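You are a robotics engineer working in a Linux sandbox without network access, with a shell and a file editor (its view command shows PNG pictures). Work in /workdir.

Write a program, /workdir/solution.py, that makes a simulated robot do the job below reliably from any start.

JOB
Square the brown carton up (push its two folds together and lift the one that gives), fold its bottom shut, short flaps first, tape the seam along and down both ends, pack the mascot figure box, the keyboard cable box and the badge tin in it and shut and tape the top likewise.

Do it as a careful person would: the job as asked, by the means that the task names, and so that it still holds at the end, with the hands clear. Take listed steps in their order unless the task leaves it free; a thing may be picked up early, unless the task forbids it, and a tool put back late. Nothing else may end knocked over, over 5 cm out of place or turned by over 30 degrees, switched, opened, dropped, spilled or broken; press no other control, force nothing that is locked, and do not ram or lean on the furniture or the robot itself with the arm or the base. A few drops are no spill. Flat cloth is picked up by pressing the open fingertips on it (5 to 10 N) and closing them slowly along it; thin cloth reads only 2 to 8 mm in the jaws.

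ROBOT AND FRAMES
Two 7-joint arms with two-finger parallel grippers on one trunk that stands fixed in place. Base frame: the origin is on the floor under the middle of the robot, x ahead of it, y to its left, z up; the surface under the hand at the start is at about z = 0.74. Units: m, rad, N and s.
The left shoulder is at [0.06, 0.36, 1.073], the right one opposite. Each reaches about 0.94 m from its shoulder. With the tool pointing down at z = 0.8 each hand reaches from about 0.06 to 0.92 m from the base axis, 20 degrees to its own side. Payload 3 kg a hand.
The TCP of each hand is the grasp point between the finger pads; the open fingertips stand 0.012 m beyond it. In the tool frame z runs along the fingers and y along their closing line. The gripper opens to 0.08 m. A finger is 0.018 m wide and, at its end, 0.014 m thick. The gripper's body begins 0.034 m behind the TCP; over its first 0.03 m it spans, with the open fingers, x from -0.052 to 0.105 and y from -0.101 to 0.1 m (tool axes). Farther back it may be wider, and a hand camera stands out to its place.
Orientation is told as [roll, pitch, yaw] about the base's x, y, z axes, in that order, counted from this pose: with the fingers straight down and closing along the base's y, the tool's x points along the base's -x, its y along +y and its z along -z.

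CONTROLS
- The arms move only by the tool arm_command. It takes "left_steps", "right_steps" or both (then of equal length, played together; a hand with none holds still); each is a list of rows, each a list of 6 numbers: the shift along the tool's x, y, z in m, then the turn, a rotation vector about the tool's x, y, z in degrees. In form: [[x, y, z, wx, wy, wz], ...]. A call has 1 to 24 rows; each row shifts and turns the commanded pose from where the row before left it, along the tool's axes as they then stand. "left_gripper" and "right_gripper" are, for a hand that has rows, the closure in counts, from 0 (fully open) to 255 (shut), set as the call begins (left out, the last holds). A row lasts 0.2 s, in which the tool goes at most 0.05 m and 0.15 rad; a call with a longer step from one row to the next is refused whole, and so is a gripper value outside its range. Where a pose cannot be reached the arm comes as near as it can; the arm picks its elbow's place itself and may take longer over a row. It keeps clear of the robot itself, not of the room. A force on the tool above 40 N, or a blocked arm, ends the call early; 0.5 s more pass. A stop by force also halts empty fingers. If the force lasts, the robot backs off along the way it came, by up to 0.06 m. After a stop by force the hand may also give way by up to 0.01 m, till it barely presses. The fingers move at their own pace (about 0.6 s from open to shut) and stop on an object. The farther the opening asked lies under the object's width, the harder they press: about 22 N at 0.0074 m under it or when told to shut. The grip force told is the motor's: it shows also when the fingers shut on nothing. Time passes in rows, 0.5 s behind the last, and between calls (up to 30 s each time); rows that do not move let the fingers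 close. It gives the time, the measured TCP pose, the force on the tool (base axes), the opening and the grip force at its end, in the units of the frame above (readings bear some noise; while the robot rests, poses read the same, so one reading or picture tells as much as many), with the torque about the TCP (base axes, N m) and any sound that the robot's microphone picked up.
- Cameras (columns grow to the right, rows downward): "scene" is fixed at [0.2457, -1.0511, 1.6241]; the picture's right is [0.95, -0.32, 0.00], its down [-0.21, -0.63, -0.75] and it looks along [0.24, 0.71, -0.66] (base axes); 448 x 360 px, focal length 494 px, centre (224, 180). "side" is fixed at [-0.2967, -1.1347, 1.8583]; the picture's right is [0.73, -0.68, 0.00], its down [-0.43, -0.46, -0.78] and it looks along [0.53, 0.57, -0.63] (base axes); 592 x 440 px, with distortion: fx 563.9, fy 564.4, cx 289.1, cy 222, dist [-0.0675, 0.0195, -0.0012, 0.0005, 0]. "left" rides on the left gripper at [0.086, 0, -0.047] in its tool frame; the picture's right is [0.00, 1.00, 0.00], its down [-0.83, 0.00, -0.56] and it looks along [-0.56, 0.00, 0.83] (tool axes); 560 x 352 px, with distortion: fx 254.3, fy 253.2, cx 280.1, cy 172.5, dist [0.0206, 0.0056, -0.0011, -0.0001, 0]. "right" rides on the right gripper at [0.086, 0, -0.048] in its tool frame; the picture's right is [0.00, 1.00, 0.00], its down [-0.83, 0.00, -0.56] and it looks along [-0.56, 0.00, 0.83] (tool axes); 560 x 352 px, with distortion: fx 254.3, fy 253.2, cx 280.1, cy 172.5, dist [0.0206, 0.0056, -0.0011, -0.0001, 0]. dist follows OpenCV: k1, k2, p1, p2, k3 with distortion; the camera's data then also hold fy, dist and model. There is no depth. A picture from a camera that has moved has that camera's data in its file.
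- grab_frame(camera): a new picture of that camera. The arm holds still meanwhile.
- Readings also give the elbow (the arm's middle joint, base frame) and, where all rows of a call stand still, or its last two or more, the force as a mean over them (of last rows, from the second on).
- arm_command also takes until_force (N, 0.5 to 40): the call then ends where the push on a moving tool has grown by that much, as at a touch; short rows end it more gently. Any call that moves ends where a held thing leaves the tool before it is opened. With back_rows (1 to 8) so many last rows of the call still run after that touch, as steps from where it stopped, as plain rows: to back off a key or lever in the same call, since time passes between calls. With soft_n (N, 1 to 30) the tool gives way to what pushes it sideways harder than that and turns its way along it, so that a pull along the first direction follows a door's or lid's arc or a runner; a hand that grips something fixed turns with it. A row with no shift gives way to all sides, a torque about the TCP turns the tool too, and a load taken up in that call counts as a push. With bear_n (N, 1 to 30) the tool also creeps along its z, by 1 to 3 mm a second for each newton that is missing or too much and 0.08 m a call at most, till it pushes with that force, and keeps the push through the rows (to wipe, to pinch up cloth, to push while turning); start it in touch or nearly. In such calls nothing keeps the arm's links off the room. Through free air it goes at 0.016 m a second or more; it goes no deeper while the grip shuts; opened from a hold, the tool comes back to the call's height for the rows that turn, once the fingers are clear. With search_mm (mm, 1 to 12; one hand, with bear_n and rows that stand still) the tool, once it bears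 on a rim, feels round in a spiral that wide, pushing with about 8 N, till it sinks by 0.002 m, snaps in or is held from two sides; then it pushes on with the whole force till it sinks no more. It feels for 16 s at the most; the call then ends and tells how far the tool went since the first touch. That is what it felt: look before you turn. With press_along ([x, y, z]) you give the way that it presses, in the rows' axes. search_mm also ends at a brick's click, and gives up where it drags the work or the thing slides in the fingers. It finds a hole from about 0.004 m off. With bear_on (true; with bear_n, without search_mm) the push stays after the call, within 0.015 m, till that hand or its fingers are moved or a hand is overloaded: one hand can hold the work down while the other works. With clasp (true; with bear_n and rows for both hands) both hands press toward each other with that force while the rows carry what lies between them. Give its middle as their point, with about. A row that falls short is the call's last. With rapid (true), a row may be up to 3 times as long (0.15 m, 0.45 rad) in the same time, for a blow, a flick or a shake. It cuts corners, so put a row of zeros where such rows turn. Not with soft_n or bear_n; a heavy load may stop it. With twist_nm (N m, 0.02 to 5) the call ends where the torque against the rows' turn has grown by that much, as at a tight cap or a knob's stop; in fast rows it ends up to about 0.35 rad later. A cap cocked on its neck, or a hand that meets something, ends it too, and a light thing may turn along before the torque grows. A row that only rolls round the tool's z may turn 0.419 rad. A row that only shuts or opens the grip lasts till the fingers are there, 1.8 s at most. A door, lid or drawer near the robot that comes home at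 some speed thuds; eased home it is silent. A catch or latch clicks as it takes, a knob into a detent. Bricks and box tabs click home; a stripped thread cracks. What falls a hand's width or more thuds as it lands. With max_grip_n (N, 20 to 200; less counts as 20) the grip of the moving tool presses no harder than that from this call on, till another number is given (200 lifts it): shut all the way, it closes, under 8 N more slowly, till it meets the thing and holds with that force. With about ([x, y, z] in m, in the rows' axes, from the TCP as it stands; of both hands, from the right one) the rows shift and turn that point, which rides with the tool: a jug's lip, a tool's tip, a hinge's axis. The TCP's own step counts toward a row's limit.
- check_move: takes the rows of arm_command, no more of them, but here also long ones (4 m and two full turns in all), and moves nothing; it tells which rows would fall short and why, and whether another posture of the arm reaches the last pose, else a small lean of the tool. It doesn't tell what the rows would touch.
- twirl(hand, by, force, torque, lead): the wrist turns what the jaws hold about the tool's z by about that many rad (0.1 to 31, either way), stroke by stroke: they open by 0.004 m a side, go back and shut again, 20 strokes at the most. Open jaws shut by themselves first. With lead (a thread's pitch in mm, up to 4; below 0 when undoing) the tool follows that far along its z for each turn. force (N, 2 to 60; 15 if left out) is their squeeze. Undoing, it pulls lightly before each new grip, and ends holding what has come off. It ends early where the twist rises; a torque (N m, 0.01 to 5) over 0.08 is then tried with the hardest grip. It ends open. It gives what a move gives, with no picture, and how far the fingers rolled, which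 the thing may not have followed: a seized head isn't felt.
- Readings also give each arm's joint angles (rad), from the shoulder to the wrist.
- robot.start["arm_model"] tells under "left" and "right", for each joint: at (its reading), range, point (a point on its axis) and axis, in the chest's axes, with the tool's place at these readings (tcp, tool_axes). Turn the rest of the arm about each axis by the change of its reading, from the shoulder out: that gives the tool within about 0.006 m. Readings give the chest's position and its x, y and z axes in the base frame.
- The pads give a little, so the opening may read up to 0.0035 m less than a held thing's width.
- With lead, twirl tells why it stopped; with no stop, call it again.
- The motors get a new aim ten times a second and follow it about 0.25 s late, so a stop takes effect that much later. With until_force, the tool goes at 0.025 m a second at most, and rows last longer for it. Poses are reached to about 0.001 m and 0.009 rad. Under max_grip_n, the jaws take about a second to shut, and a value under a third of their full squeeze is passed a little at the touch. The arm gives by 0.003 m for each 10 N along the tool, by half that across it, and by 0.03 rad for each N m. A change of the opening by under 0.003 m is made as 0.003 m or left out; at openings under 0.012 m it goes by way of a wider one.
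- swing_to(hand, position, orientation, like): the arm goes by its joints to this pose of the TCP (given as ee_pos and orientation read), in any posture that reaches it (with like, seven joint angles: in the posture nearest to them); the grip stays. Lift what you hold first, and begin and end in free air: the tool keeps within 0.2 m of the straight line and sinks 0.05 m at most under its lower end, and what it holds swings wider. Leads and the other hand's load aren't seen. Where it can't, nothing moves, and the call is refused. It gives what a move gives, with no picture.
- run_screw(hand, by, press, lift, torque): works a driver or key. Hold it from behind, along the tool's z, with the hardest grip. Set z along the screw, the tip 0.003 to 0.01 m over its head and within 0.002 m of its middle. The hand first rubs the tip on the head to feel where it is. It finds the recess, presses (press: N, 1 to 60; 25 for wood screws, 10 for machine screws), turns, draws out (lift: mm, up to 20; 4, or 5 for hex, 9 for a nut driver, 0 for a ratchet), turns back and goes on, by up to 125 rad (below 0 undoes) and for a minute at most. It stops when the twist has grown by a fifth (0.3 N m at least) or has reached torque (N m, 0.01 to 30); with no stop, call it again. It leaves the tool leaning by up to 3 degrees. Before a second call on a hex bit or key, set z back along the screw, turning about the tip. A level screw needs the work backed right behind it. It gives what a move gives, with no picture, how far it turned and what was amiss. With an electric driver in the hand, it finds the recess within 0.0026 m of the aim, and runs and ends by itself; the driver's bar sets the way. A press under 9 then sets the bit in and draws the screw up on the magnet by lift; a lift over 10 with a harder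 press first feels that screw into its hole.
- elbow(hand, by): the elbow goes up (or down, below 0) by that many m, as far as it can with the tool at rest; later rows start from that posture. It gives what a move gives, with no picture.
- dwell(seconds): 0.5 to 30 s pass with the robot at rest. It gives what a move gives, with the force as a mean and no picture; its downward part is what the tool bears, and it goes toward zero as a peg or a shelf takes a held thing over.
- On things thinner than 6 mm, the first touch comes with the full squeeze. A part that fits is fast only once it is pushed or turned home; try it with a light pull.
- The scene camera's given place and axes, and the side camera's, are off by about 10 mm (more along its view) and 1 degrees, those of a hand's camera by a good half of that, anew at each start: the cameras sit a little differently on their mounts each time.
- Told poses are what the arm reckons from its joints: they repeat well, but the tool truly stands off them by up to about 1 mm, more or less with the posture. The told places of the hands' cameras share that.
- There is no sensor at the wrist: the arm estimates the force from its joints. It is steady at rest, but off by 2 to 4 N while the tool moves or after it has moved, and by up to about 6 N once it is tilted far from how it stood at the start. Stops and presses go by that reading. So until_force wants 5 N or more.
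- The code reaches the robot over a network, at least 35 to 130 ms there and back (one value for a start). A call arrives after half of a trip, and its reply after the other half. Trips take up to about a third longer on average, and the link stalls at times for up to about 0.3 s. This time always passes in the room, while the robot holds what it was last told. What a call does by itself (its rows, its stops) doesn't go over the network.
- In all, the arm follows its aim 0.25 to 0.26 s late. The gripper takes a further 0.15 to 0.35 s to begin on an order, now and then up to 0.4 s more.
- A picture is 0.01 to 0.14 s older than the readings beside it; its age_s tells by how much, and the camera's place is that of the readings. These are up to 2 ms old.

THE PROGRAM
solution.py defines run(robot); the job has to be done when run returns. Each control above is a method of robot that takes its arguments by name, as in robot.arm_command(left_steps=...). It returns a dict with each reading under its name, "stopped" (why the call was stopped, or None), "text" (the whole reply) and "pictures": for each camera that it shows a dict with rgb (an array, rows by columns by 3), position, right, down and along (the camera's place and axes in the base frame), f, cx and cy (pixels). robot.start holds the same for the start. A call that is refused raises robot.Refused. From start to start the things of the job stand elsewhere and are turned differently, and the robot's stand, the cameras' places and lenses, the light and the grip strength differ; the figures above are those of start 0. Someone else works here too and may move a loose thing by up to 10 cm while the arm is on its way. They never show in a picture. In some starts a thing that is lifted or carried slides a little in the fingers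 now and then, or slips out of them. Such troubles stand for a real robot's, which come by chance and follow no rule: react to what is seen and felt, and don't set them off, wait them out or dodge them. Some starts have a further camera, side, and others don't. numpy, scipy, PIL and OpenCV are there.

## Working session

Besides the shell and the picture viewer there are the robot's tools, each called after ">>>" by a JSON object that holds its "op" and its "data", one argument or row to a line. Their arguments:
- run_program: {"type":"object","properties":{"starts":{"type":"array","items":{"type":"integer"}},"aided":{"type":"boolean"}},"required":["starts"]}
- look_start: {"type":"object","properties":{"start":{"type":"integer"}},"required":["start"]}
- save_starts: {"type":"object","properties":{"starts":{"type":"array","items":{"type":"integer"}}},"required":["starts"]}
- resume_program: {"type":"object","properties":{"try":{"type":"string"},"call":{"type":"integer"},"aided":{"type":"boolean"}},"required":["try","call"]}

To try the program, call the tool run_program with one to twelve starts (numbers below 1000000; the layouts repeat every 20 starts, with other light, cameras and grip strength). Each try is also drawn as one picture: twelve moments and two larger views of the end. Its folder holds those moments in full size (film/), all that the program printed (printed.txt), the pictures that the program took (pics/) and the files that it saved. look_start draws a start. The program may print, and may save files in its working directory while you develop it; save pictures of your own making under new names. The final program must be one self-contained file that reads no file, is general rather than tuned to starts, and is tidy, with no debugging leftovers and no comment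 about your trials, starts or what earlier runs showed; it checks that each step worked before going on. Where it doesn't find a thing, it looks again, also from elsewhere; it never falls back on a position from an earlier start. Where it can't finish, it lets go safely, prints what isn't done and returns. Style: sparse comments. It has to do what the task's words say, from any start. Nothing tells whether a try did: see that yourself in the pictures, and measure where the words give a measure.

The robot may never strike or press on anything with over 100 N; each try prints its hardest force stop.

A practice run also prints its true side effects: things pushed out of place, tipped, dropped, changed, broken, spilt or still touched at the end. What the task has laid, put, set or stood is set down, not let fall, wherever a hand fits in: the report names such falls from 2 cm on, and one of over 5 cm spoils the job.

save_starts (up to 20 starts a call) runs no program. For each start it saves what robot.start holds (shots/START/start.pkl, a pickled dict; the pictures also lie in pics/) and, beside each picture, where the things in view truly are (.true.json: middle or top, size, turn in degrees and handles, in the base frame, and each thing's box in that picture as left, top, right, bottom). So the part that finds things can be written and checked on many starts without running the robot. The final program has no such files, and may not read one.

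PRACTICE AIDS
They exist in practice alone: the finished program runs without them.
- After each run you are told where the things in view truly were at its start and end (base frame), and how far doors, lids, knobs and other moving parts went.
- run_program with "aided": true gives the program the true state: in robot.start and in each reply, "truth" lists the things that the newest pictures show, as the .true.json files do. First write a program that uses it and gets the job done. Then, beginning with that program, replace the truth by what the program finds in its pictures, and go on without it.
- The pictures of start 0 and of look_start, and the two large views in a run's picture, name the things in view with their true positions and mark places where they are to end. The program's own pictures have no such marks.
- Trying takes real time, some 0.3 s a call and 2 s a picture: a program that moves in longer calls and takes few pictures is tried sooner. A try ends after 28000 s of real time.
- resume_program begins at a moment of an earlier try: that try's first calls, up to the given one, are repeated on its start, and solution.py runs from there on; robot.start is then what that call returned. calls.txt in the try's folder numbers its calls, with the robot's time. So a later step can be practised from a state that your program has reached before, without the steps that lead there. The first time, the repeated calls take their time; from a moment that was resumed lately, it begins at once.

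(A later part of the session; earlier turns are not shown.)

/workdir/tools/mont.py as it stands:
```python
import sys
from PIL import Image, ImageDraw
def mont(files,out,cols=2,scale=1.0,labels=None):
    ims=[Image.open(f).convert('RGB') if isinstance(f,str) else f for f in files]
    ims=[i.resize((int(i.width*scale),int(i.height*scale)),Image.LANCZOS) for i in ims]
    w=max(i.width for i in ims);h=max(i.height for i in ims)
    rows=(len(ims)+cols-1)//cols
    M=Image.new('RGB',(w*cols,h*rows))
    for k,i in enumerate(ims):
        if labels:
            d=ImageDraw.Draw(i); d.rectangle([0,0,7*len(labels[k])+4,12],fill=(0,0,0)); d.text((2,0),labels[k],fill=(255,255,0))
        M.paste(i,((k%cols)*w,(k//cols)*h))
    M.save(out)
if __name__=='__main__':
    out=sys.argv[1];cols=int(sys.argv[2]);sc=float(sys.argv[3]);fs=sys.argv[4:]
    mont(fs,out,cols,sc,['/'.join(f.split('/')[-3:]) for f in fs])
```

View /workdir/v/a.png

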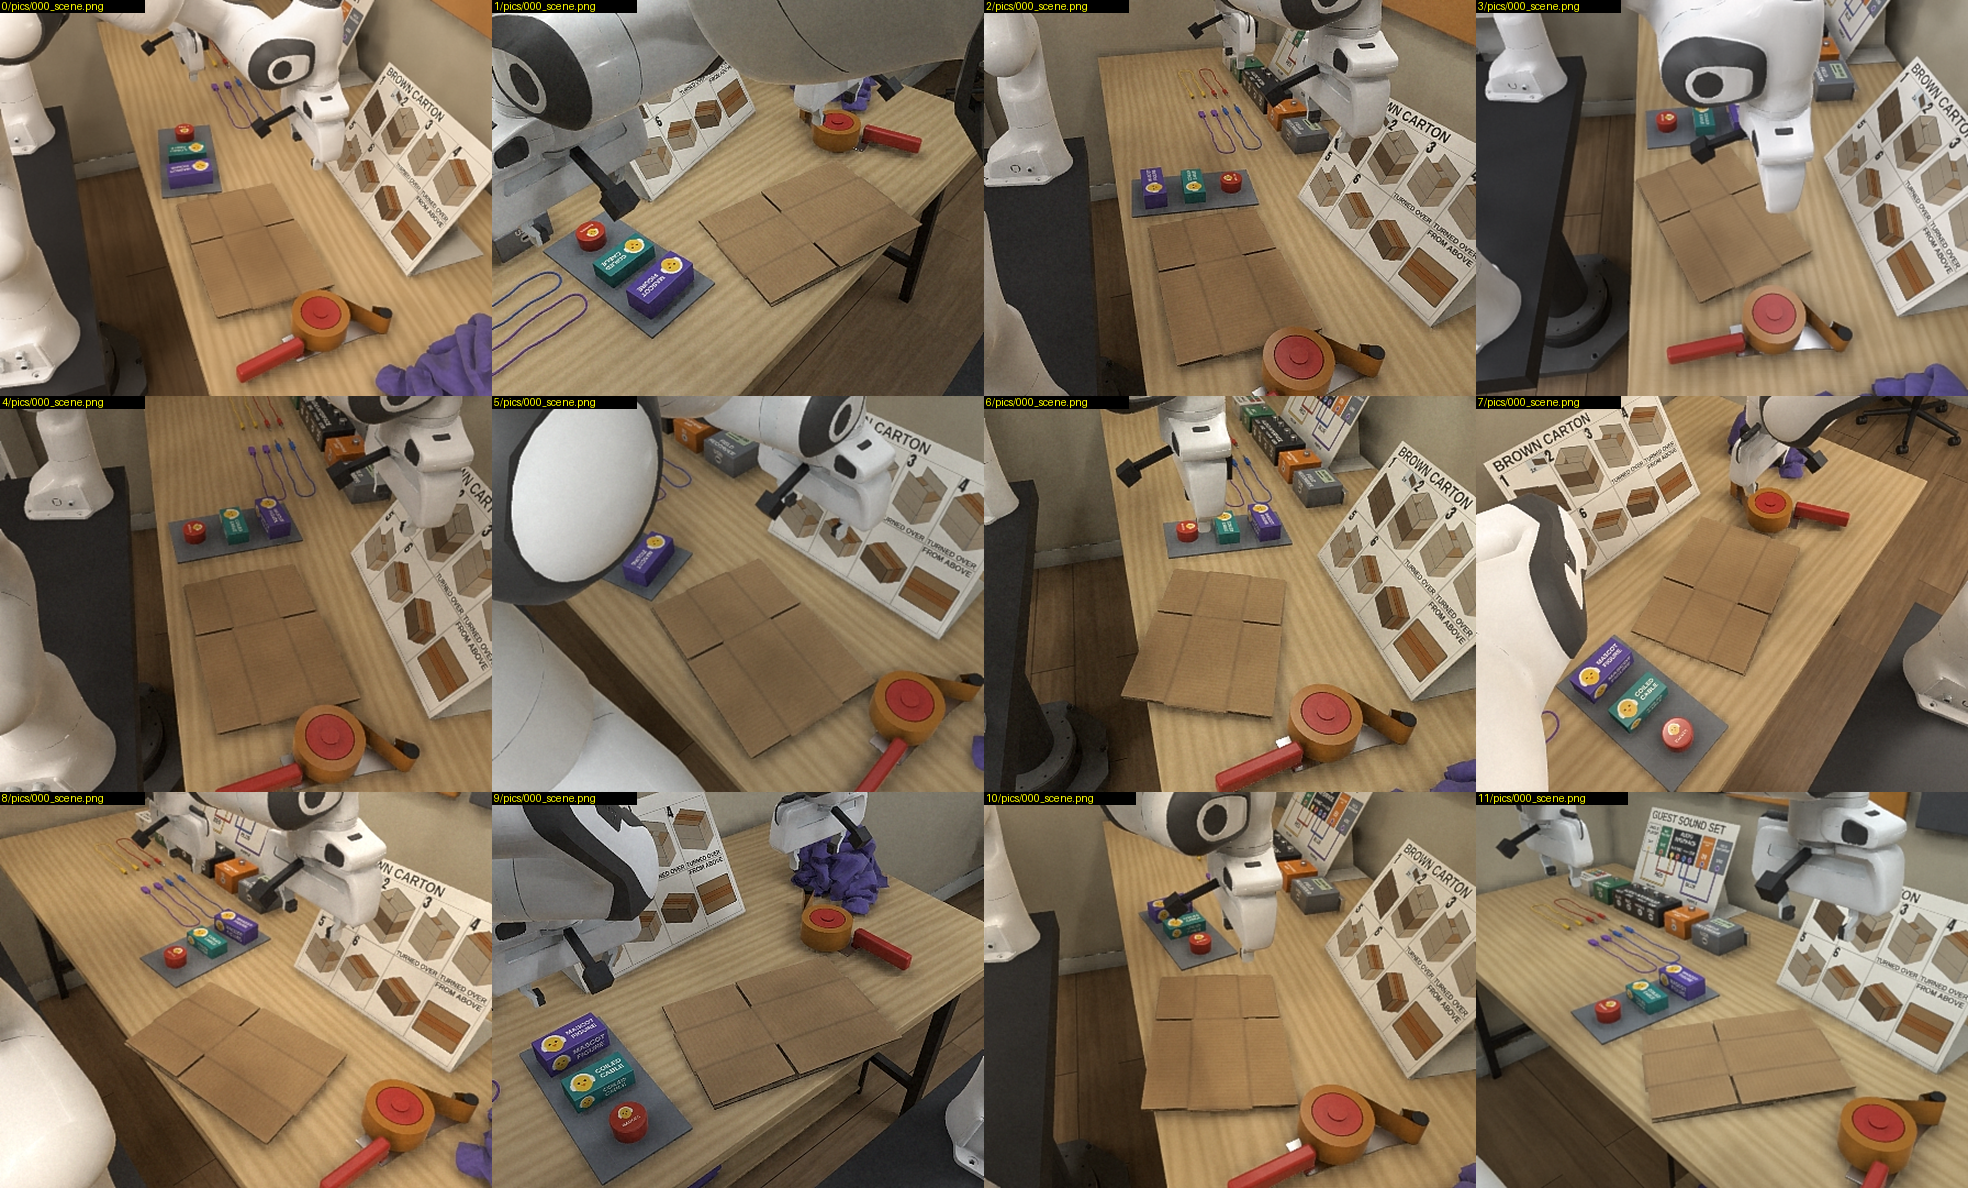

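View /workdir/v/b.png

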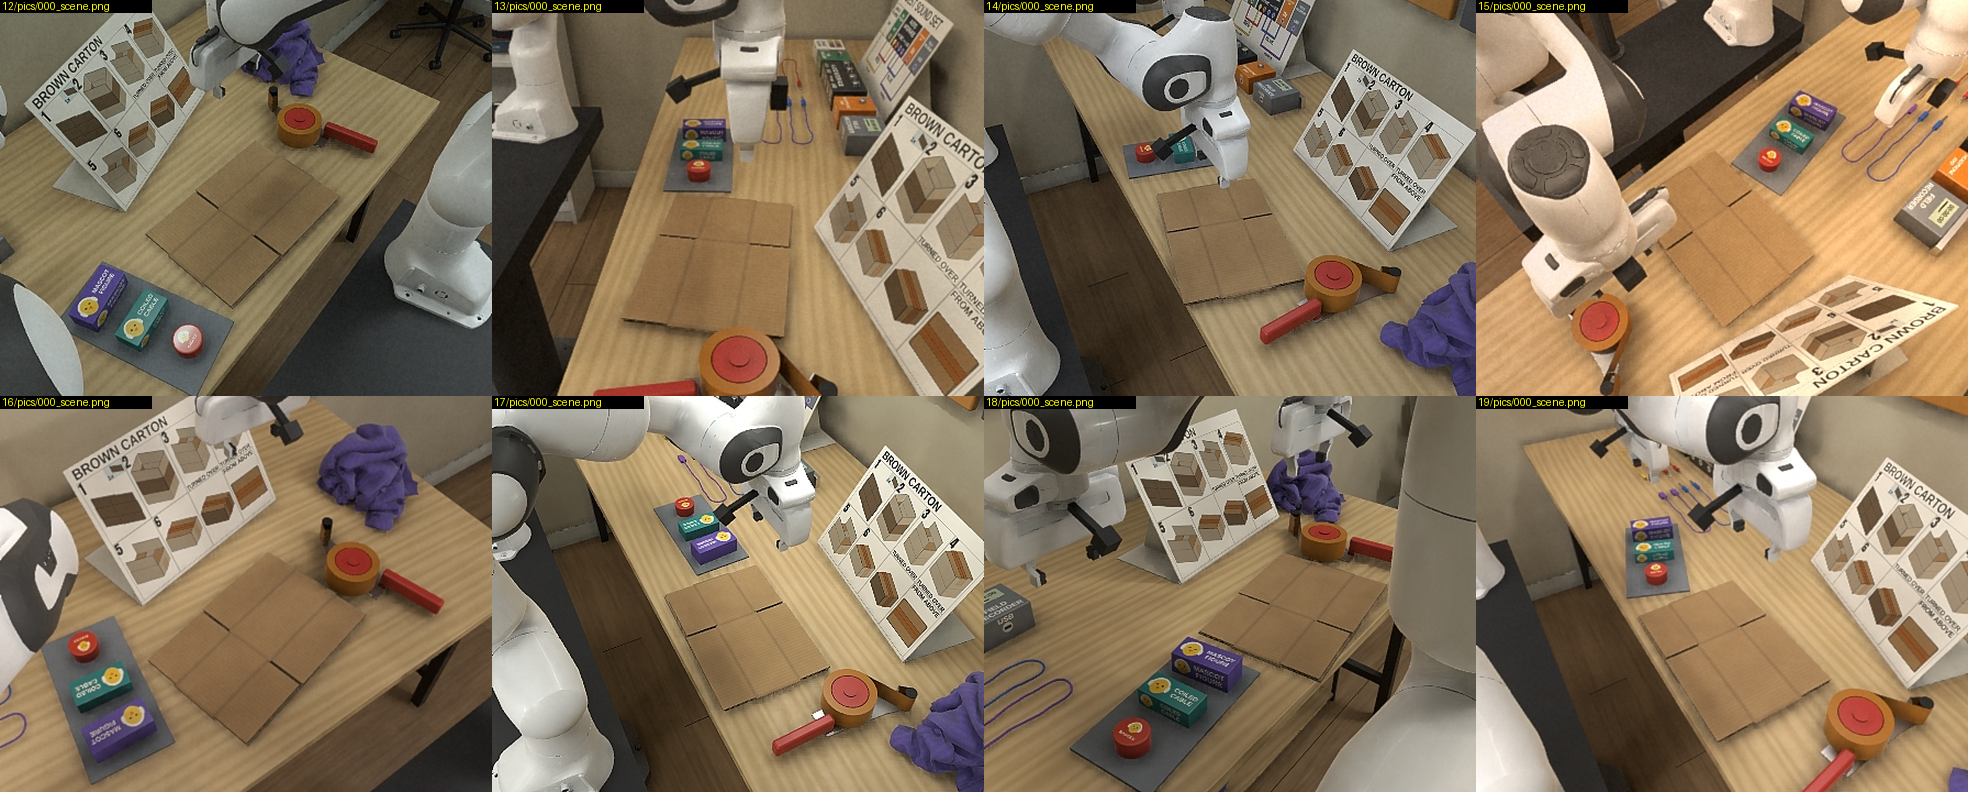

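```bash
cd /workdir; mkdir -p exp; cat > exp/lib0.py <<'EOF'
import time
import numpy as np
import cv2
from scipy.spatial.transform import Rotation as Rot
np.set_printoptions(precision=4, suppress=True, linewidth=160)

R0 = np.diag([-1.0, 1.0, -1.0])
X, Y, Z = np.eye(3)
CAM_AT = np.array([0.086, 0, -0.0475])
CAM_AXES = np.array([[0, 1, 0], [-0.8264, 0, -0.563], [-0.563, 0, 0.8264]]).T

def V(*a): return np.array(a, float)
def unit(v): return np.asarray(v, float) / np.linalg.norm(v)
def rot(axis, deg): return Rot.from_rotvec(unit(axis) * np.radians(deg)).as_matrix()
def from_rpy(o): return Rot.from_euler('xyz', o).as_matrix() @ R0
def to_rpy(R): return Rot.from_matrix(R @ R0).as_euler('xyz')
def down(yaw=0): return rot(Z, yaw) @ R0
def frame(z, x=None, y=None):
    z = unit(z)
    if x is not None:
        x = unit(x - z * (x @ z)); return np.column_stack([x, np.cross(z, x), z])
    y = unit(y - z * (y @ z)); return np.column_stack([np.cross(y, z), y, z])
def cam_pose(eye, at, right):
    a = unit(at - eye); r = unit(right - a * (right @ a))
    R = np.column_stack([r, np.cross(a, r), a]) @ CAM_AXES.T
    R = Rot.from_matrix(R).as_matrix()
    return eye - R @ CAM_AT, R

class Bot:
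    def __init__(s, robot):
        s.r = robot; s.last = robot.start; s.cmd = {}
        s.truth = {}
        s.take(robot.start)
        for h in ('left', 'right'): s.cmd[h] = s.pose(h)
    def take(s, o):
        if 'left_ee_pos' in o: s.last = o
        tr = o.get('truth')
        if tr:
            if isinstance(tr, dict): tr = tr.get('things', tr)
            for t in tr: s.truth[t['name']] = t
        return o
    def pose(s, h): return np.array(s.last[h + '_ee_pos'], float), from_rpy(s.last[h + '_orientation'])
    def force(s, h): return np.array(s.last[h + '_force'], float)
    def q(s, h): return np.array(s.last[h + '_joint angles'], float)
    def info(s, tag=''):
        o = s.last
        print(f"[{tag}] t={o['t']:.1f} stop={o.get('stopped')}")
        for h in ('left', 'right'):
            print('   ', h[0], s.pose(h)[0], 'err', (s.pose(h)[0] - s.cmd[h][0]) * 1000, 'F', s.force(h), 'T', o[h + '_wrist_torque'], 'w', o[h + '_width'], 'q', s.q(h).round(2))
    def swing(s, h, p, R, like=None):
        kw = {} if like is None else {'like': [float(v) for v in like]}
        o = s.take(s.r.swing_to(hand=h, position=[float(v) for v in p], orientation=[float(v) for v in to_rpy(R)], **kw))
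        s.cmd[h] = (np.array(p, float), R)
        return o
    def rows(s, h, poses):
        p0, Ra = s.cmd[h]; out = []
        for p, R in poses:
            out.append([float(v) for v in np.r_[Ra.T @ (p - p0), np.degrees(Rot.from_matrix(Ra.T @ R).as_rotvec())]])
            p0, Ra = p, R
        return out
    def play(s, paths, grip=None, **kw):
        n = max(len(v) for v in paths.values())
        paths = {h: list(v) + [v[-1]] * (n - len(v)) for h, v in paths.items()}
        for i in range(0, n, 24):
            a = dict(kw)
            for h, v in paths.items():
                a[h + '_steps'] = s.rows(h, v[i:i + 24])
                if grip and h in grip and i == 0: a[h + '_gripper'] = int(grip[h])
            o = s.take(s.r.arm_command(**a))
            for h, v in paths.items(): s.cmd[h] = v[i:i + 24][-1]
            if o['stopped'] or 'bear_n' in kw or 'soft_n' in kw:
                for h in paths: s.cmd[h] = s.pose(h)
                if o['stopped']: break
        return o
    def line(s, a, b, step=0.04, turn=0.13, n=None):
        (p0, Ra), (p1, Rb) = a, b
        w = Rot.from_matrix(Ra.T @ Rb).as_rotvec()
        n = n or max(1, int(np.ceil(max(np.linalg.norm(p1 - p0) / step, np.linalg.norm(w) / turn))))
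        return [(p0 + (p1 - p0) * k / n, Ra @ Rot.from_rotvec(w * k / n).as_matrix()) for k in range(1, n + 1)]
    def go(s, step=0.04, turn=0.13, grip=None, **kw):
        """left=/right= one pose or a list of poses; legs are played together."""
        goals = {h: kw.pop(h) for h in ('left', 'right') if h in kw}
        goals = {h: (g if isinstance(g, list) else [g]) for h, g in goals.items()}
        m = max(len(g) for g in goals.values())
        at = {h: s.cmd[h] for h in goals}; paths = {h: [] for h in goals}
        for k in range(m):
            to = {}
            for h, g in goals.items():
                p, R = g[min(k, len(g) - 1)]
                to[h] = (at[h][0] if p is None else np.array(p, float), at[h][1] if R is None else R)
            n = max(len(s.line(at[h], to[h], step, turn)) for h in goals)
            for h in goals: paths[h] += s.line(at[h], to[h], n=n)
            at = to
        return s.play(paths, grip, **kw)
    def grip(s, n=1, **kw):
        g = {h: kw.pop(h) for h in ('left', 'right') if h in kw}
        return s.play({h: [s.cmd[h]] * n for h in g}, g, **kw)
    def pic(s, cam):
        o = s.take(s.r.grab_frame(camera=cam))
        return o['pictures'][cam]
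    def show(s, *keys):
        for n, t in s.truth.items():
            if any(k in n for k in keys):
                print('   T', n, {k: t[k] for k in ('centre', 'yaw', 'tilt', 'now', 'handles', 'top', 'size') if k in t})
EOF
cat > exp/e1.py <<'EOF'
def run(robot):
    b = Bot(robot)
    print(robot.start.get('truth'))
    print([m for m in dir(robot) if not m.startswith('_')])
    g = V(0.535,-0.525,0.769)
    def shot(eye, at, right):
        p,R = cam_pose(eye, at, right)
        try:
            o=b.swing('right',p,R)
        except robot.Refused as e:
            print('refused',e); return
        b.info('shot'); b.pic('right')
    o=b.go(right=(V(0.55,-0.25,1.02),None)); print(o['text']); print(o.keys(), list(o.get('pictures',{})))
    shot(V(0.55,-0.25,1.05),V(0.82,-0.25,0.87),Y)
    shot(V(0.62,-0.17,1.05),V(0.82,-0.17,0.92),Y)
    shot(V(0.62,-0.32,1.05),V(0.82,-0.32,0.92),Y)
    shot(V(0.55,-0.52,1.03),V(0.55,-0.52,0.75),Y)
    shot(V(0.62,-0.50,0.96),V(0.65,-0.50,0.76),Y)
    shot(V(0.46,-0.53,0.96),V(0.50,-0.53,0.76),Y)
    shot(V(0.60,-0.36,0.92),V(0.62,-0.50,0.77),X)
    shot(V(0.64,-0.65,0.93),V(0.63,-0.50,0.77),-X)
    o=b.pic('scene')
    print(b.last['text'])
EOF
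cat > mk.sh <<'EOF'
#!/bin/bash
cat "$@" > /workdir/solution.py && python3 -m py_compile /workdir/solution.py
EOF
chmod +x mk.sh; ./mk.sh exp/lib0.py exp/e1.py
```

```text
(no output)
```

>>> {"op": "run_program", "data": {
  "starts": [0],
  "aided": true
}}

```text
start 0: the program ran to its end; ended at 22 s after 18 calls; force stops 0; side effects: none; picture: runs/002_start0/film.png
truly, at the start (base frame, m): brown carton middle [0.515, -0.175, 0.742], turned -90.0 degrees; mascot figure box middle [0.445, 0.007, 0.767], turned 174.0 degrees; brown carton inside top [0.47, -0.175, 0.818], turned -90.0 degrees; keyboard cable box middle [0.461, 0.1, 0.762], turned 170.0 degrees; badge tin middle [0.477, 0.194, 0.761], turned 170.0 degrees; prize board middle [0.461, 0.1, 0.743], turned 170.0 degrees; brown carton back top flap middle [0.604, -0.325, 0.751], turned to 0.0 degrees (shut 90.0, open 0.0); brown carton back wall middle [0.515, -0.325, 0.751], turned to 178.0 degrees (shut 90.0, open 0.0); brown carton right wall middle [0.515, -0.355, 0.744], turned to 2.0 degrees (shut 90.0, open 0.0); brown carton front top flap middle [0.604, -0.175, 0.742], turned to 0.0 degrees (shut 90.0, open 0.0); brown carton left top flap middle [0.6, -0.145, 0.748], turned to 0.0 degrees (shut 90.0, open 0.0); purple lead middle [0.655, 0.295, 0.743]; brown carton left wall middle [0.515, -0.145, 0.748], turned to 2.0 degrees (shut 90.0, open 0.0); brown carton back bottom flap middle [0.426, -0.325, 0.751], turned to 0.0 degrees (shut 90.0, open 0.0); brown carton right bottom flap middle [0.43, -0.355, 0.744], turned to -0.0 degrees (shut 90.0, open 0.0); red tape gun middle [0.535, -0.525, 0.769], turned 10.0 degrees
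truly, at the end (base frame, m): brown carton middle [0.515, -0.175, 0.742], turned -90.0 degrees; mascot figure box middle [0.445, 0.007, 0.767], turned 174.0 degrees; brown carton inside top [0.47, -0.175, 0.818], turned -90.0 degrees; keyboard cable box middle [0.461, 0.1, 0.762], turned 170.0 degrees; badge tin middle [0.477, 0.194, 0.761], turned 170.0 degrees; red tape gun middle [0.535, -0.525, 0.769], turned 10.0 degrees; purple t-shirt middle [0.763, -0.711, 0.784], its own corners (two of the hem, then the upper outer ends) [[0.755, -0.618, 0.743], [0.781, -0.722, 0.742], [0.634, -0.631, 0.752], [0.822, -0.643, 0.741]], the middle of its top edge [0.731, -0.822, 0.745], 12% lying open; prize board middle [0.461, 0.1, 0.743], turned 170.0 degrees; brown carton right top flap middle [0.6, -0.355, 0.744], turned to -0.0 degrees (shut 90.0, open 0.0); brown carton back top flap middle [0.604, -0.325, 0.751], turned to 0.0 degrees (shut 90.0, open 0.0); brown carton right wall middle [0.515, -0.355, 0.744], turned to 2.0 degrees (shut 90.0, open 0.0); brown carton back wall middle [0.515, -0.325, 0.751], turned to 178.0 degrees (shut 90.0, open 0.0); purple lead middle [0.655, 0.295, 0.743]; brown carton right bottom flap middle [0.43, -0.355, 0.744], turned to -0.0 degrees (shut 90.0, open 0.0); brown carton back bottom flap middle [0.426, -0.325, 0.751], turned to 0.0 degrees (shut 90.0, open 0.0); blue lead middle [0.734, 0.295, 0.743]
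truly, parts that move: brown carton back top flap turns from 90 (shut) to 0 (open) degrees: 0 at the start, 0 to 0 on the way, 0 at the end; brown carton back wall turns from 90 (shut) to 0 (open) degrees: 178 at the start, 178 to 178 on the way, 178 at the end; brown carton right wall turns from 90 (shut) to 0 (open) degrees: 2 at the start, 2 to 2 on the way, 2 at the end; brown carton front top flap turns from 90 (shut) to 0 (open) degrees: 0 at the start, 0 to 0 on the way, 0 at the end; brown carton left top flap turns from 90 (shut) to 0 (open) degrees: 0 at the start, 0 to 0 on the way, 0 at the end; brown carton left wall turns from 90 (shut) to 0 (open) degrees: 2 at the start, 2 to 2 on the way, 2 at the end; brown carton back bottom flap turns from 90 (shut) to 0 (open) degrees: 0 at the start, 0 to 0 on the way, 0 at the end; brown carton right bottom flap turns from 90 (shut) to 0 (open) degrees: -0 at the start, -0 to -0 on the way, -0 at the end
1  0.8   0.42]
    r [ 0.7174 -0.3205  1.04  ] err [-0.2708 -0.5     0.6143] F [-0.6  1.3  0.9] T [-0.02, 0.05, 0.07] w 0.08 q [ 0.2   0.2  -0.14  2.03  0.01  0.52  0.06]
[shot] t=8.3 stop=None
    l [0.4969 0.1598 0.9774] err [ 0.3 -0.1 -0.2] F [-1.  -0.6  1.1] T [0.09, -0.08, 0.02] w 0.08 q [ 0.35 -0.07  0.08  2.42  0.01  0.8   0.42]
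    r [ 0.5943 -0.5202  0.9418] err [-0.03   -0.2    -0.5239] F [0.9 2.4 0.5] T [-0.02, -0.1, 0.04] w 0.08 q [-0.12  0.53 -0.15  1.63 -0.07  1.56 -0.25]
[shot] t=10.3 stop=None
    l [0.497  0.1601 0.9774] err [ 0.4  0.2 -0.2] F [-1.8  1.   0.7] T [-0.07, -0.18, 0.01] w 0.08 q [ 0.35 -0.07  0.08  2.42  0.01  0.8   0.42]
    r [ 0.677  -0.4998  0.8802] err [0.1546 0.2    0.3302] F [-0.3 -0.8  0.5] T [0.32, -0.17, -0.01] w 0.08 q [-0.16  0.75 -0.05  1.41 -0.05  1.43 -0.18]
[shot] t=13.2 stop=None
    l [0.4969 0.1599 0.9775] err [ 0.3  0.  -0.1] F [-1.5 -1.3  2.5] T [0.2, -0.16, -0.07] w 0.08 q [ 0.35 -0.07  0.08  2.42  0.01  0.8   0.42]
    r [ 0.5207 -0.5301  0.8833] err [ 0.0362 -0.1     0.5797] F [0.3 0.7 0.6] T [0.3, -0.1, -0.14] w 0.08 q [-0.29  0.31 -0.03  2.13 -0.13  1.09 -0.23]
[shot] t=16.2 stop=None
    l [0.4968 0.1599 0.9775] err [ 0.2  0.  -0.1] F [-0.6 -1.1  1.1] T [0.07, -0.14, -0.02] w 0.08 q [ 0.35 -0.07  0.08  2.42  0.01  0.8   0.42]
    r [ 0.6094 -0.4523  0.8866] err [ 0.8942 -0.3515  0.1466] F [-2.1 -0.8 -0.1] T [0.21, -0.28, -0.2] w 0.08 q [ 0.91  0.54 -1.02  2.24  0.58  0.58  1.  ]
[shot] t=21.5 stop=None
    l [0.4969 0.1597 0.9775] err [ 0.3 -0.2 -0.1] F [-1.  -0.5  1.1] T [-0.03, -0.09, -0.11] w 0.08 q [ 0.35 -0.07  0.08  2.42  0.01  0.8   0.42]
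    r [ 0.6363 -0.5577  0.8962] err [ 0.2935  0.0566 -0.2225] F [-1.   1.5 -0.2] T [-0.06, -0.35, -0.27] w 0.08 q [-0.1   0.46 -0.28  1.91  0.32  0.9  -2.17]
t: 21.5
left_ee_pos: [0.4969, 0.1597, 0.9775]
left_orientation: [0.0, 0.0, -0.002]
left_force: [-1.0, -0.5, 1.1]
left_wrist_torque: [-0.03, -0.09, -0.11]
left_width: 0.08
left_grasp_force: 0.1
left_joint angles: [0.347, -0.07, 0.082, 2.416, 0.009, 0.796, 0.422]
left_elbow: [0.1139, 0.3328, 1.3941]
right_ee_pos: [0.6363, -0.5577, 0.8962]
right_orientation: [0.029, -0.154, 1.597]
right_force: [-1.0, 1.5, -0.2]
right_wrist_torque: [-0.06, -0.35, -0.27]
right_width: 0.08
right_grasp_force: 0.0
right_joint angles: [-0.101, 0.461, -0.278, 1.906, 0.325, 0.904, -2.173]
right_elbow: [0.2679, -0.404, 1.3211]
chest position: [-0.0, 0.0, 1.0728]
chest axes: [[1.0, 0.0, 0.0], [0.0, 1.0, 0.0001], [0.0, -0.0001, 1.0]]
```

```bash
cd /workdir; ls runs/002_start0 runs/002_start0/pics; cat runs/002_start0/calls.txt; cut -c1-300 runs/002_start0/printed.txt | head -30
```

```text
runs/002_start0:
calls.txt
film
film.png
pics
printed.txt
solution.py

runs/002_start0/pics:
000_left.json
000_left.png
000_right.json
000_right.png
000_scene.json
000_scene.png
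000_side.json
000_side.png
003_right.json
003_right.png
005_right.json
005_right.png
008_right.json
008_right.png
010_right.json
010_right.png
012_right.json
012_right.png
015_right.json
015_right.png
017_right.json
017_right.png
020_right.json
020_right.png
021_scene.json
021_scene.png
1 1.2 s arm_command
2 2.6 s swing_to
3 2.8 s grab_frame
4 4.3 s swing_to
5 4.5 s grab_frame
6 5.9 s swing_to
7 6.0 s grab_frame
8 8.3 s swing_to
9 8.4 s grab_frame
10 10.3 s swing_to
11 10.4 s grab_frame
12 13.2 s swing_to
13 13.3 s grab_frame
14 16.2 s swing_to
15 16.4 s grab_frame
16 21.5 s swing_to
17 21.6 s grab_frame
18 21.7 s grab_frame
[{'name': 'brown carton', 'centre': [0.515, -0.175, 0.742], 'size': [0.21, 0.101, 0.004], 'yaw': -90.0, 'tilt': 0, 'foot_top_z': [0.74, 0.743]}, {'name': 'mascot figure box', 'centre': [0.445, 0.007, 0.767], 'size': [0.11, 0.052, 0.042], 'yaw': 174.0, 'tilt': 0, 'foot_top_z': [0.746, 0.788]}, {'name
['Refused', 'start']
t: 1.2
left_ee_pos: [0.4967, 0.1599, 0.9776]
left_orientation: [0.0, 0.0, -0.002]
left_force: [-1.2, -0.3, -0.2]
left_wrist_torque: [0.04, -0.17, 0.04]
left_width: 0.08
left_grasp_force: 0.0
left_joint angles: [0.347, -0.07, 0.082, 2.416, 0.009, 0.796, 0.422]
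left_elbow: [0.1139, 0.3328, 1.3941]
right_ee_pos: [0.5498, -0.2499, 1.0196]
right_orientation: [0.0, -0.002, 0.0]
right_force: [-0.7, 0.7, 1.0]
right_wrist_torque: [-0.05, -0.21, -0.08]
right_width: 0.08
right_grasp_force: 0.0
right_joint angles: [0.145, -0.077, 0.075, 2.3, 0.005, 0.916, 0.216]
right_elbow: [0.1169, -0.3449, 1.394]
right joints allow a turn about the tool's z of: [1.745, -3.84]
chest position: [0.0001, 0.0001, 1.0728]
chest axes: [[1.0, 0.0, -0.0001], [0.0, 1.0, 0.0], [0.0001, 0.0, 1.0]]
dict_keys(['stopped', 'text', 't', 'left_ee_pos', 'left_orientation', 'left_force', 'left_wrist_torque', 'left_width', 'left_grasp_force', 'left_joint angles', 'left_elbow', 'right_ee_pos', 'right_orientation', 'right_force', 'right_wrist_torque', 'right_width', 'right_grasp_force', 'right_joint ang
[shot] t=2.6 stop=None
    l [0.4967 0.16   0.9776] err [0.1 0.1 0. ] F [-0.4  0.1  1. ] T [0.01, -0.06, -0.03] w 0.08 q [ 0.35 -0.07  0.08  2.42  0.01  0.8   0.42]
    r [ 0.6478 -0.2498  1.0381] err [ 0.2592  0.2    -0.1508] F [-1.8  0.9  0.3] T [-0.06, -0.38, -0.27] w 0.08 q [ 0.13  0.04  0.06  2.24 -0.16  0.49  0.32]
[shot] t=4.3 stop=None
    l [0.4967 0.16   0.9775] err [ 0.1  0.1 -0.1] F [-0.3 -0.5  0.6] T [0.08, -0.09, -0.07] w 0.08 q [ 0.35 -0.07  0.08  2.42  0.01  0.8   0.42]
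    r [ 0.7178 -0.1697  1.0394] err [0.1292 0.3    0.0143] F [-1.2 -1.  -1. ] T [0.23, -0.27, -0.03] w 0.08 q [ 0.48  0.28 -0.2   1.91 -0.11  0.58  0.39]
[shot] t=5.9 stop=None
```

```bash
cd /workdir; python3 - <<'EOF'
from PIL import Image
import sys; sys.path.insert(0,'tools')
from mont import mont
d='runs/002_start0/pics/'
mont([Image.open(d+f'{k:03d}_right.png').rotate(180) for k in (5,8)],'v/a.png',2,1.7)
mont([d+f'{k:03d}_right.png' for k in (10,12,15,17,20)],'v/b.png',2,1.6)
EOF
```

```text
(no output)
```

View /workdir/v/a.png

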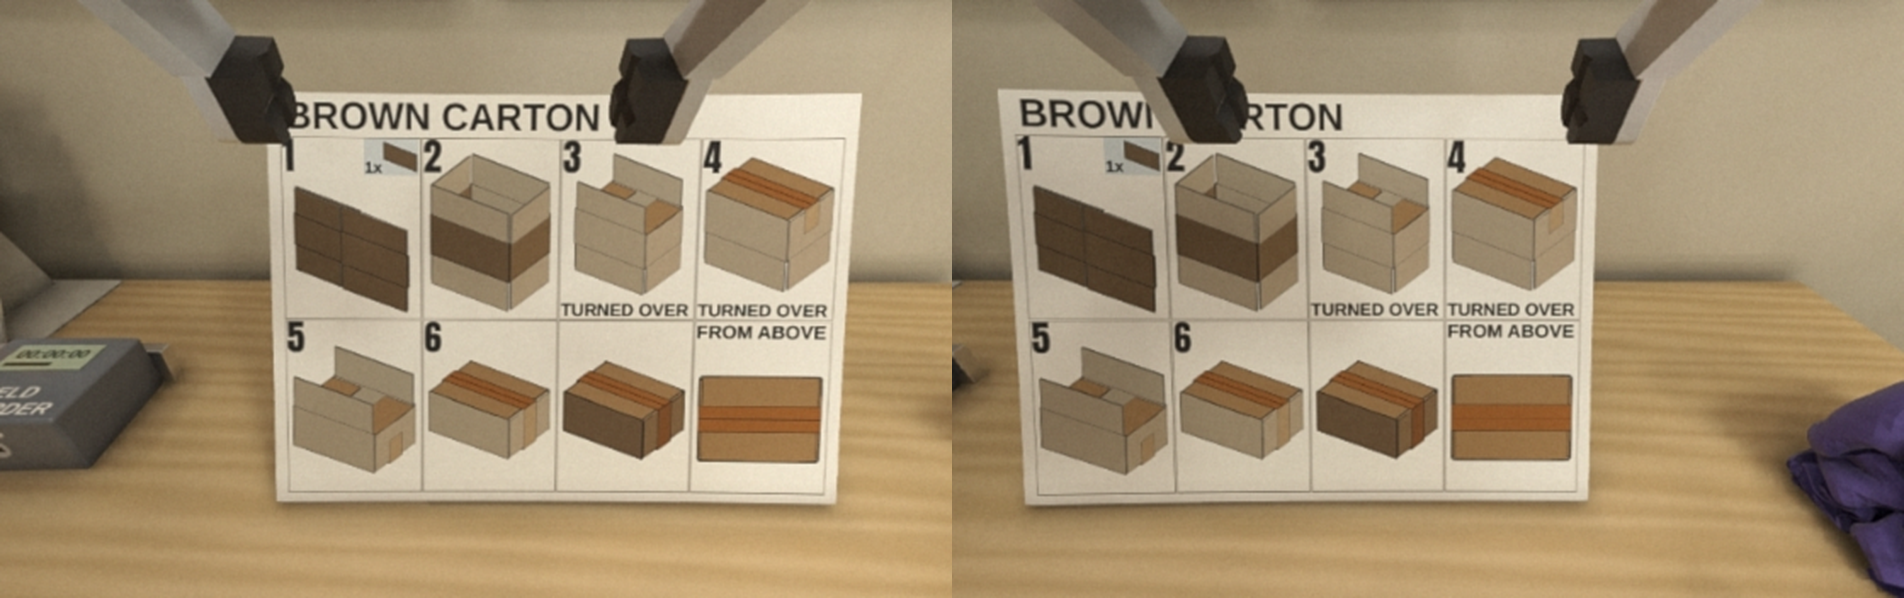

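View /workdir/v/b.png

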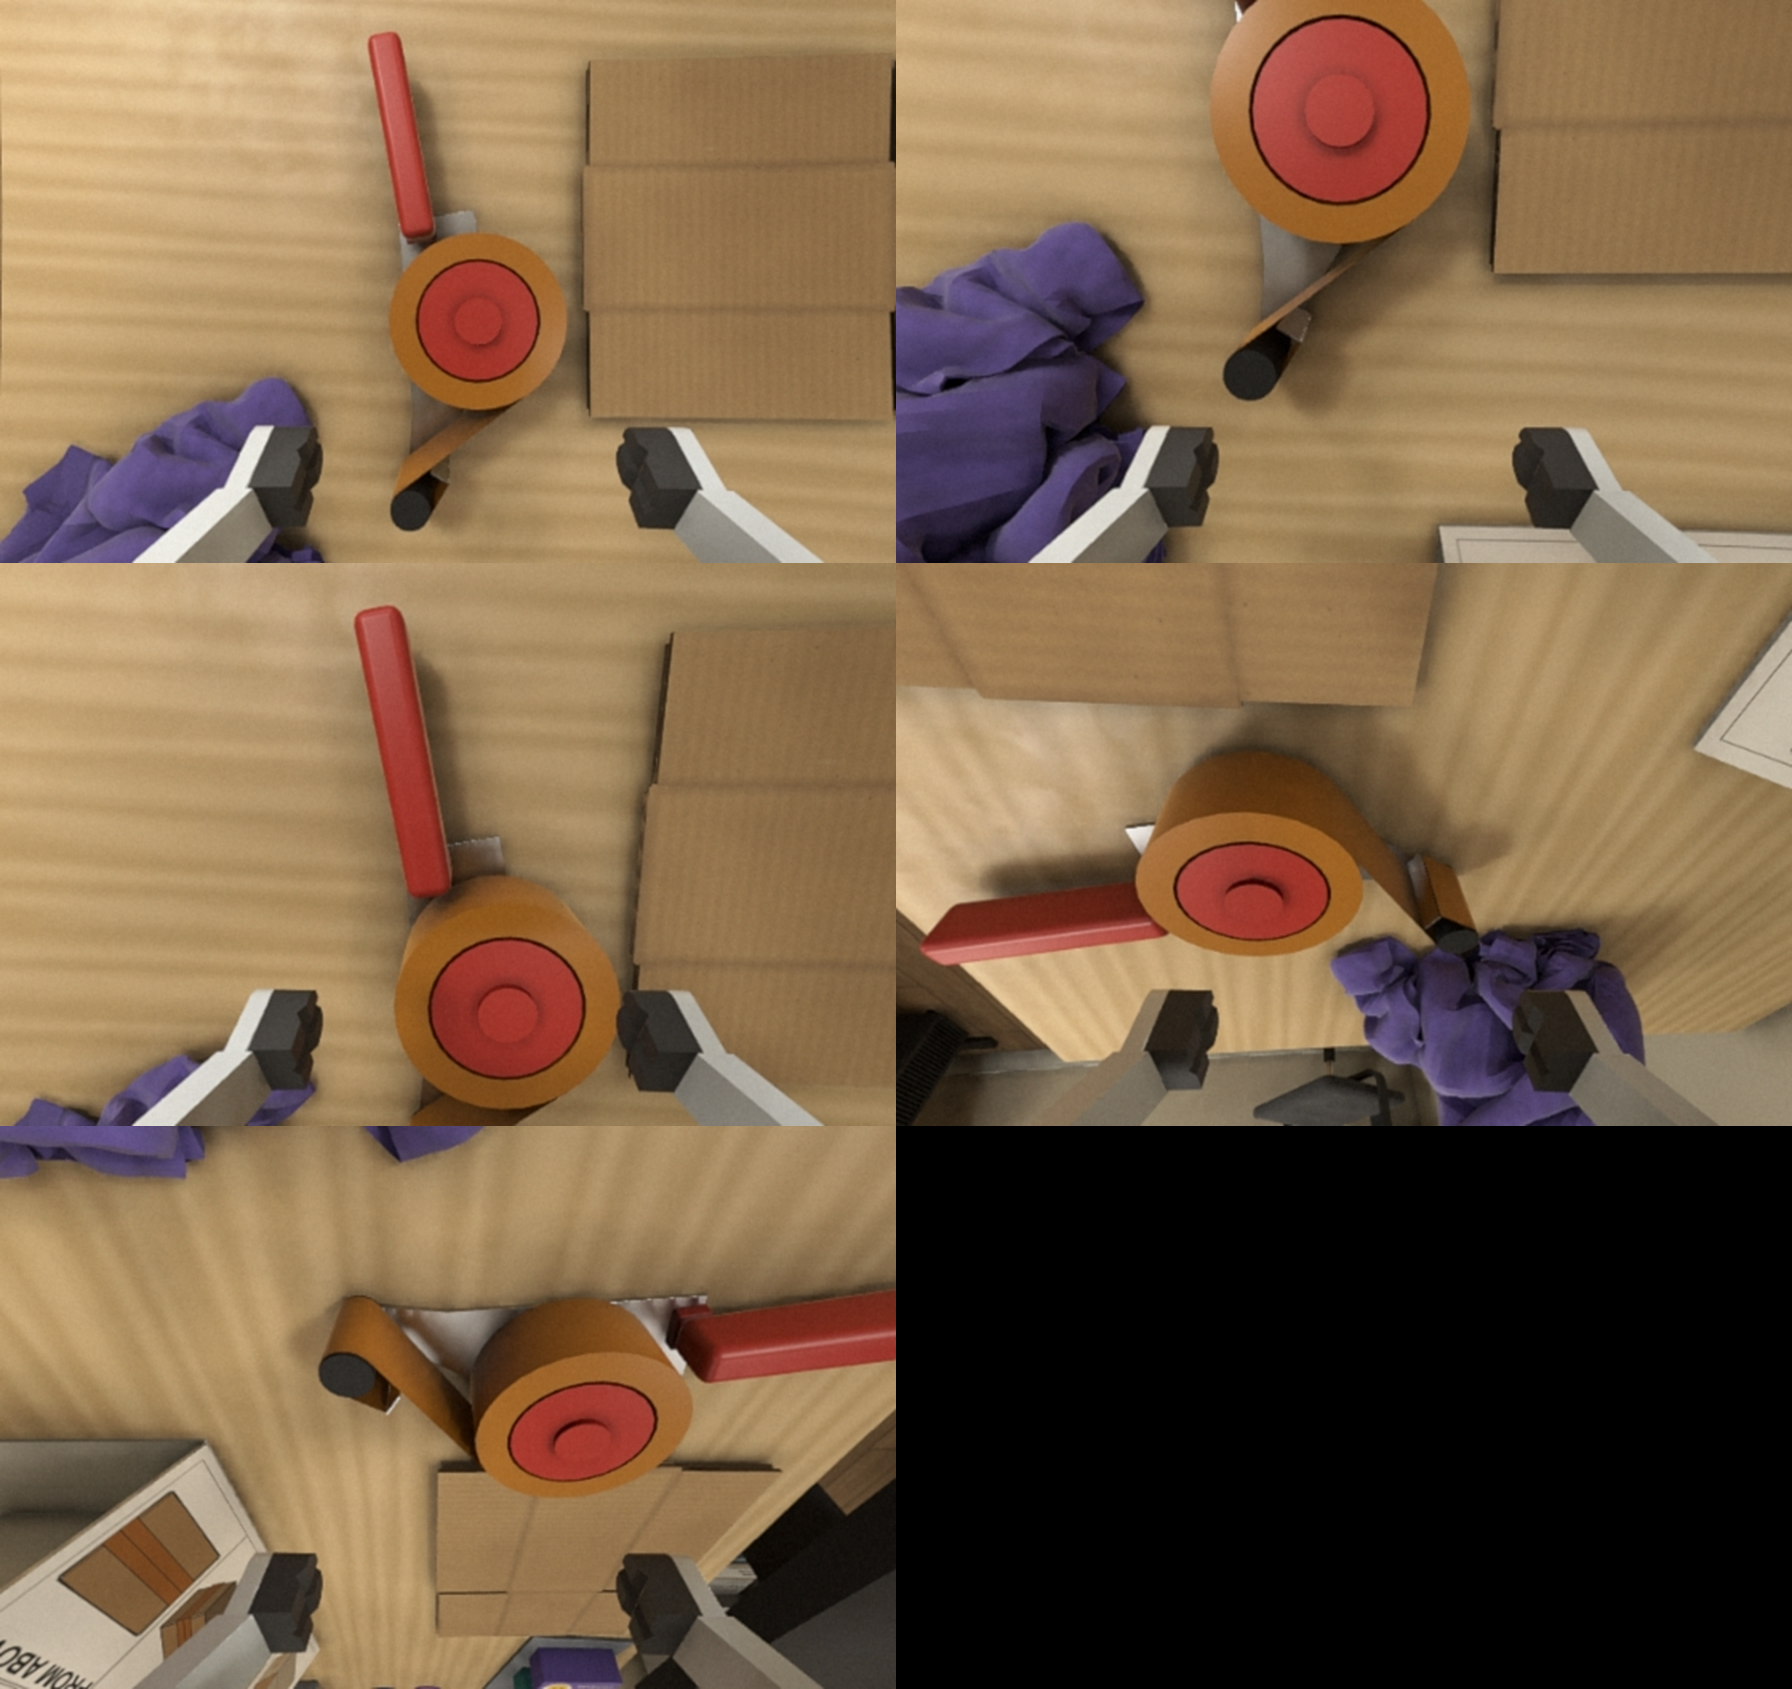

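```bash
cd /workdir; cat > tools/geo.py <<'EOF'
import json, numpy as np, cv2
from PIL import Image, ImageDraw
def load(f):
    c=json.load(open(f.replace('.png','.json'))); c={k:(np.array(v) if isinstance(v,list) else v) for k,v in c.items()}
    c['rgb']=np.array(Image.open(f).convert('RGB')); return c
def proj(c,P):
    P=np.asarray(P,float); d=P-c['position']
    z=d@c['along']; x=d@c['right']/z; y=d@c['down']/z
    if 'dist' in c:
        k1,k2,p1,p2,k3=c['dist']; r2=x*x+y*y; s=1+k1*r2+k2*r2**2+k3*r2**3
        x,y=x*s+2*p1*x*y+p2*(r2+2*x*x), y*s+p1*(r2+2*y*y)+2*p2*x*y
    return np.stack([c['f']*x+c['cx'],c.get('fy',c['f'])*y+c['cy']],-1)
def ortho(c,o,u,v,ur,vr,res=0.0005,grid=0.01):
    us=np.arange(ur[0],ur[1],res); vs=np.arange(vr[1],vr[0],-res)
    U,Vv=np.meshgrid(us,vs); P=o+U[...,None]*u+Vv[...,None]*v
    m=proj(c,P).astype(np.float32)
    im=Image.fromarray(cv2.remap(c['rgb'],m[...,0],m[...,1],cv2.INTER_CUBIC)); d=ImageDraw.Draw(im,'RGBA')
    if grid:
        for k in range(int(np.ceil(ur[0]/grid)),int(ur[1]/grid)+1):
            x=(k*grid-ur[0])/res; d.line([x,0,x,im.height],fill=(0,255,255,130 if k%5==0 else 45)); 
            if k%2==0: d.text((x+1,0),str(round(k*grid*1000)),fill=(0,0,255))
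        for k in range(int(np.ceil(vr[0]/grid)),int(vr[1]/grid)+1):
            y=(vr[1]-k*grid)/res; d.line([0,y,im.width,y],fill=(0,255,255,130 if k%5==0 else 45)); 
            if k%2==0: d.text((0,y),str(round(k*grid*1000)),fill=(0,0,255))
    return im
EOF
python3 - <<'EOF'
import sys; sys.path.insert(0,'tools')
from geo import *; from mont import mont
d='runs/002_start0/pics/'
a=np.radians(10); u=np.array([np.cos(a),np.sin(a),0]); v=np.array([-np.sin(a),np.cos(a),0])
ims=[ortho(load(d+'010_right.png'),np.array([.535,-.525,.795]),u,v,(-.17,.17),(-.08,.08),0.0004),
ortho(load(d+'015_right.png'),np.array([.535,-.525,.784]),u,v,(-.17,.17),(-.08,.08),0.0004)]
for k in (12,17,20): ims.append(ortho(load(d+f'{k:03d}_right.png'),np.array([.535,-.525,.795]),u,v,(.04,.176),(-.08,-0.016),0.00016))
mont(ims,'v/a.png',2)
EOF
```

```text
(no output)
```

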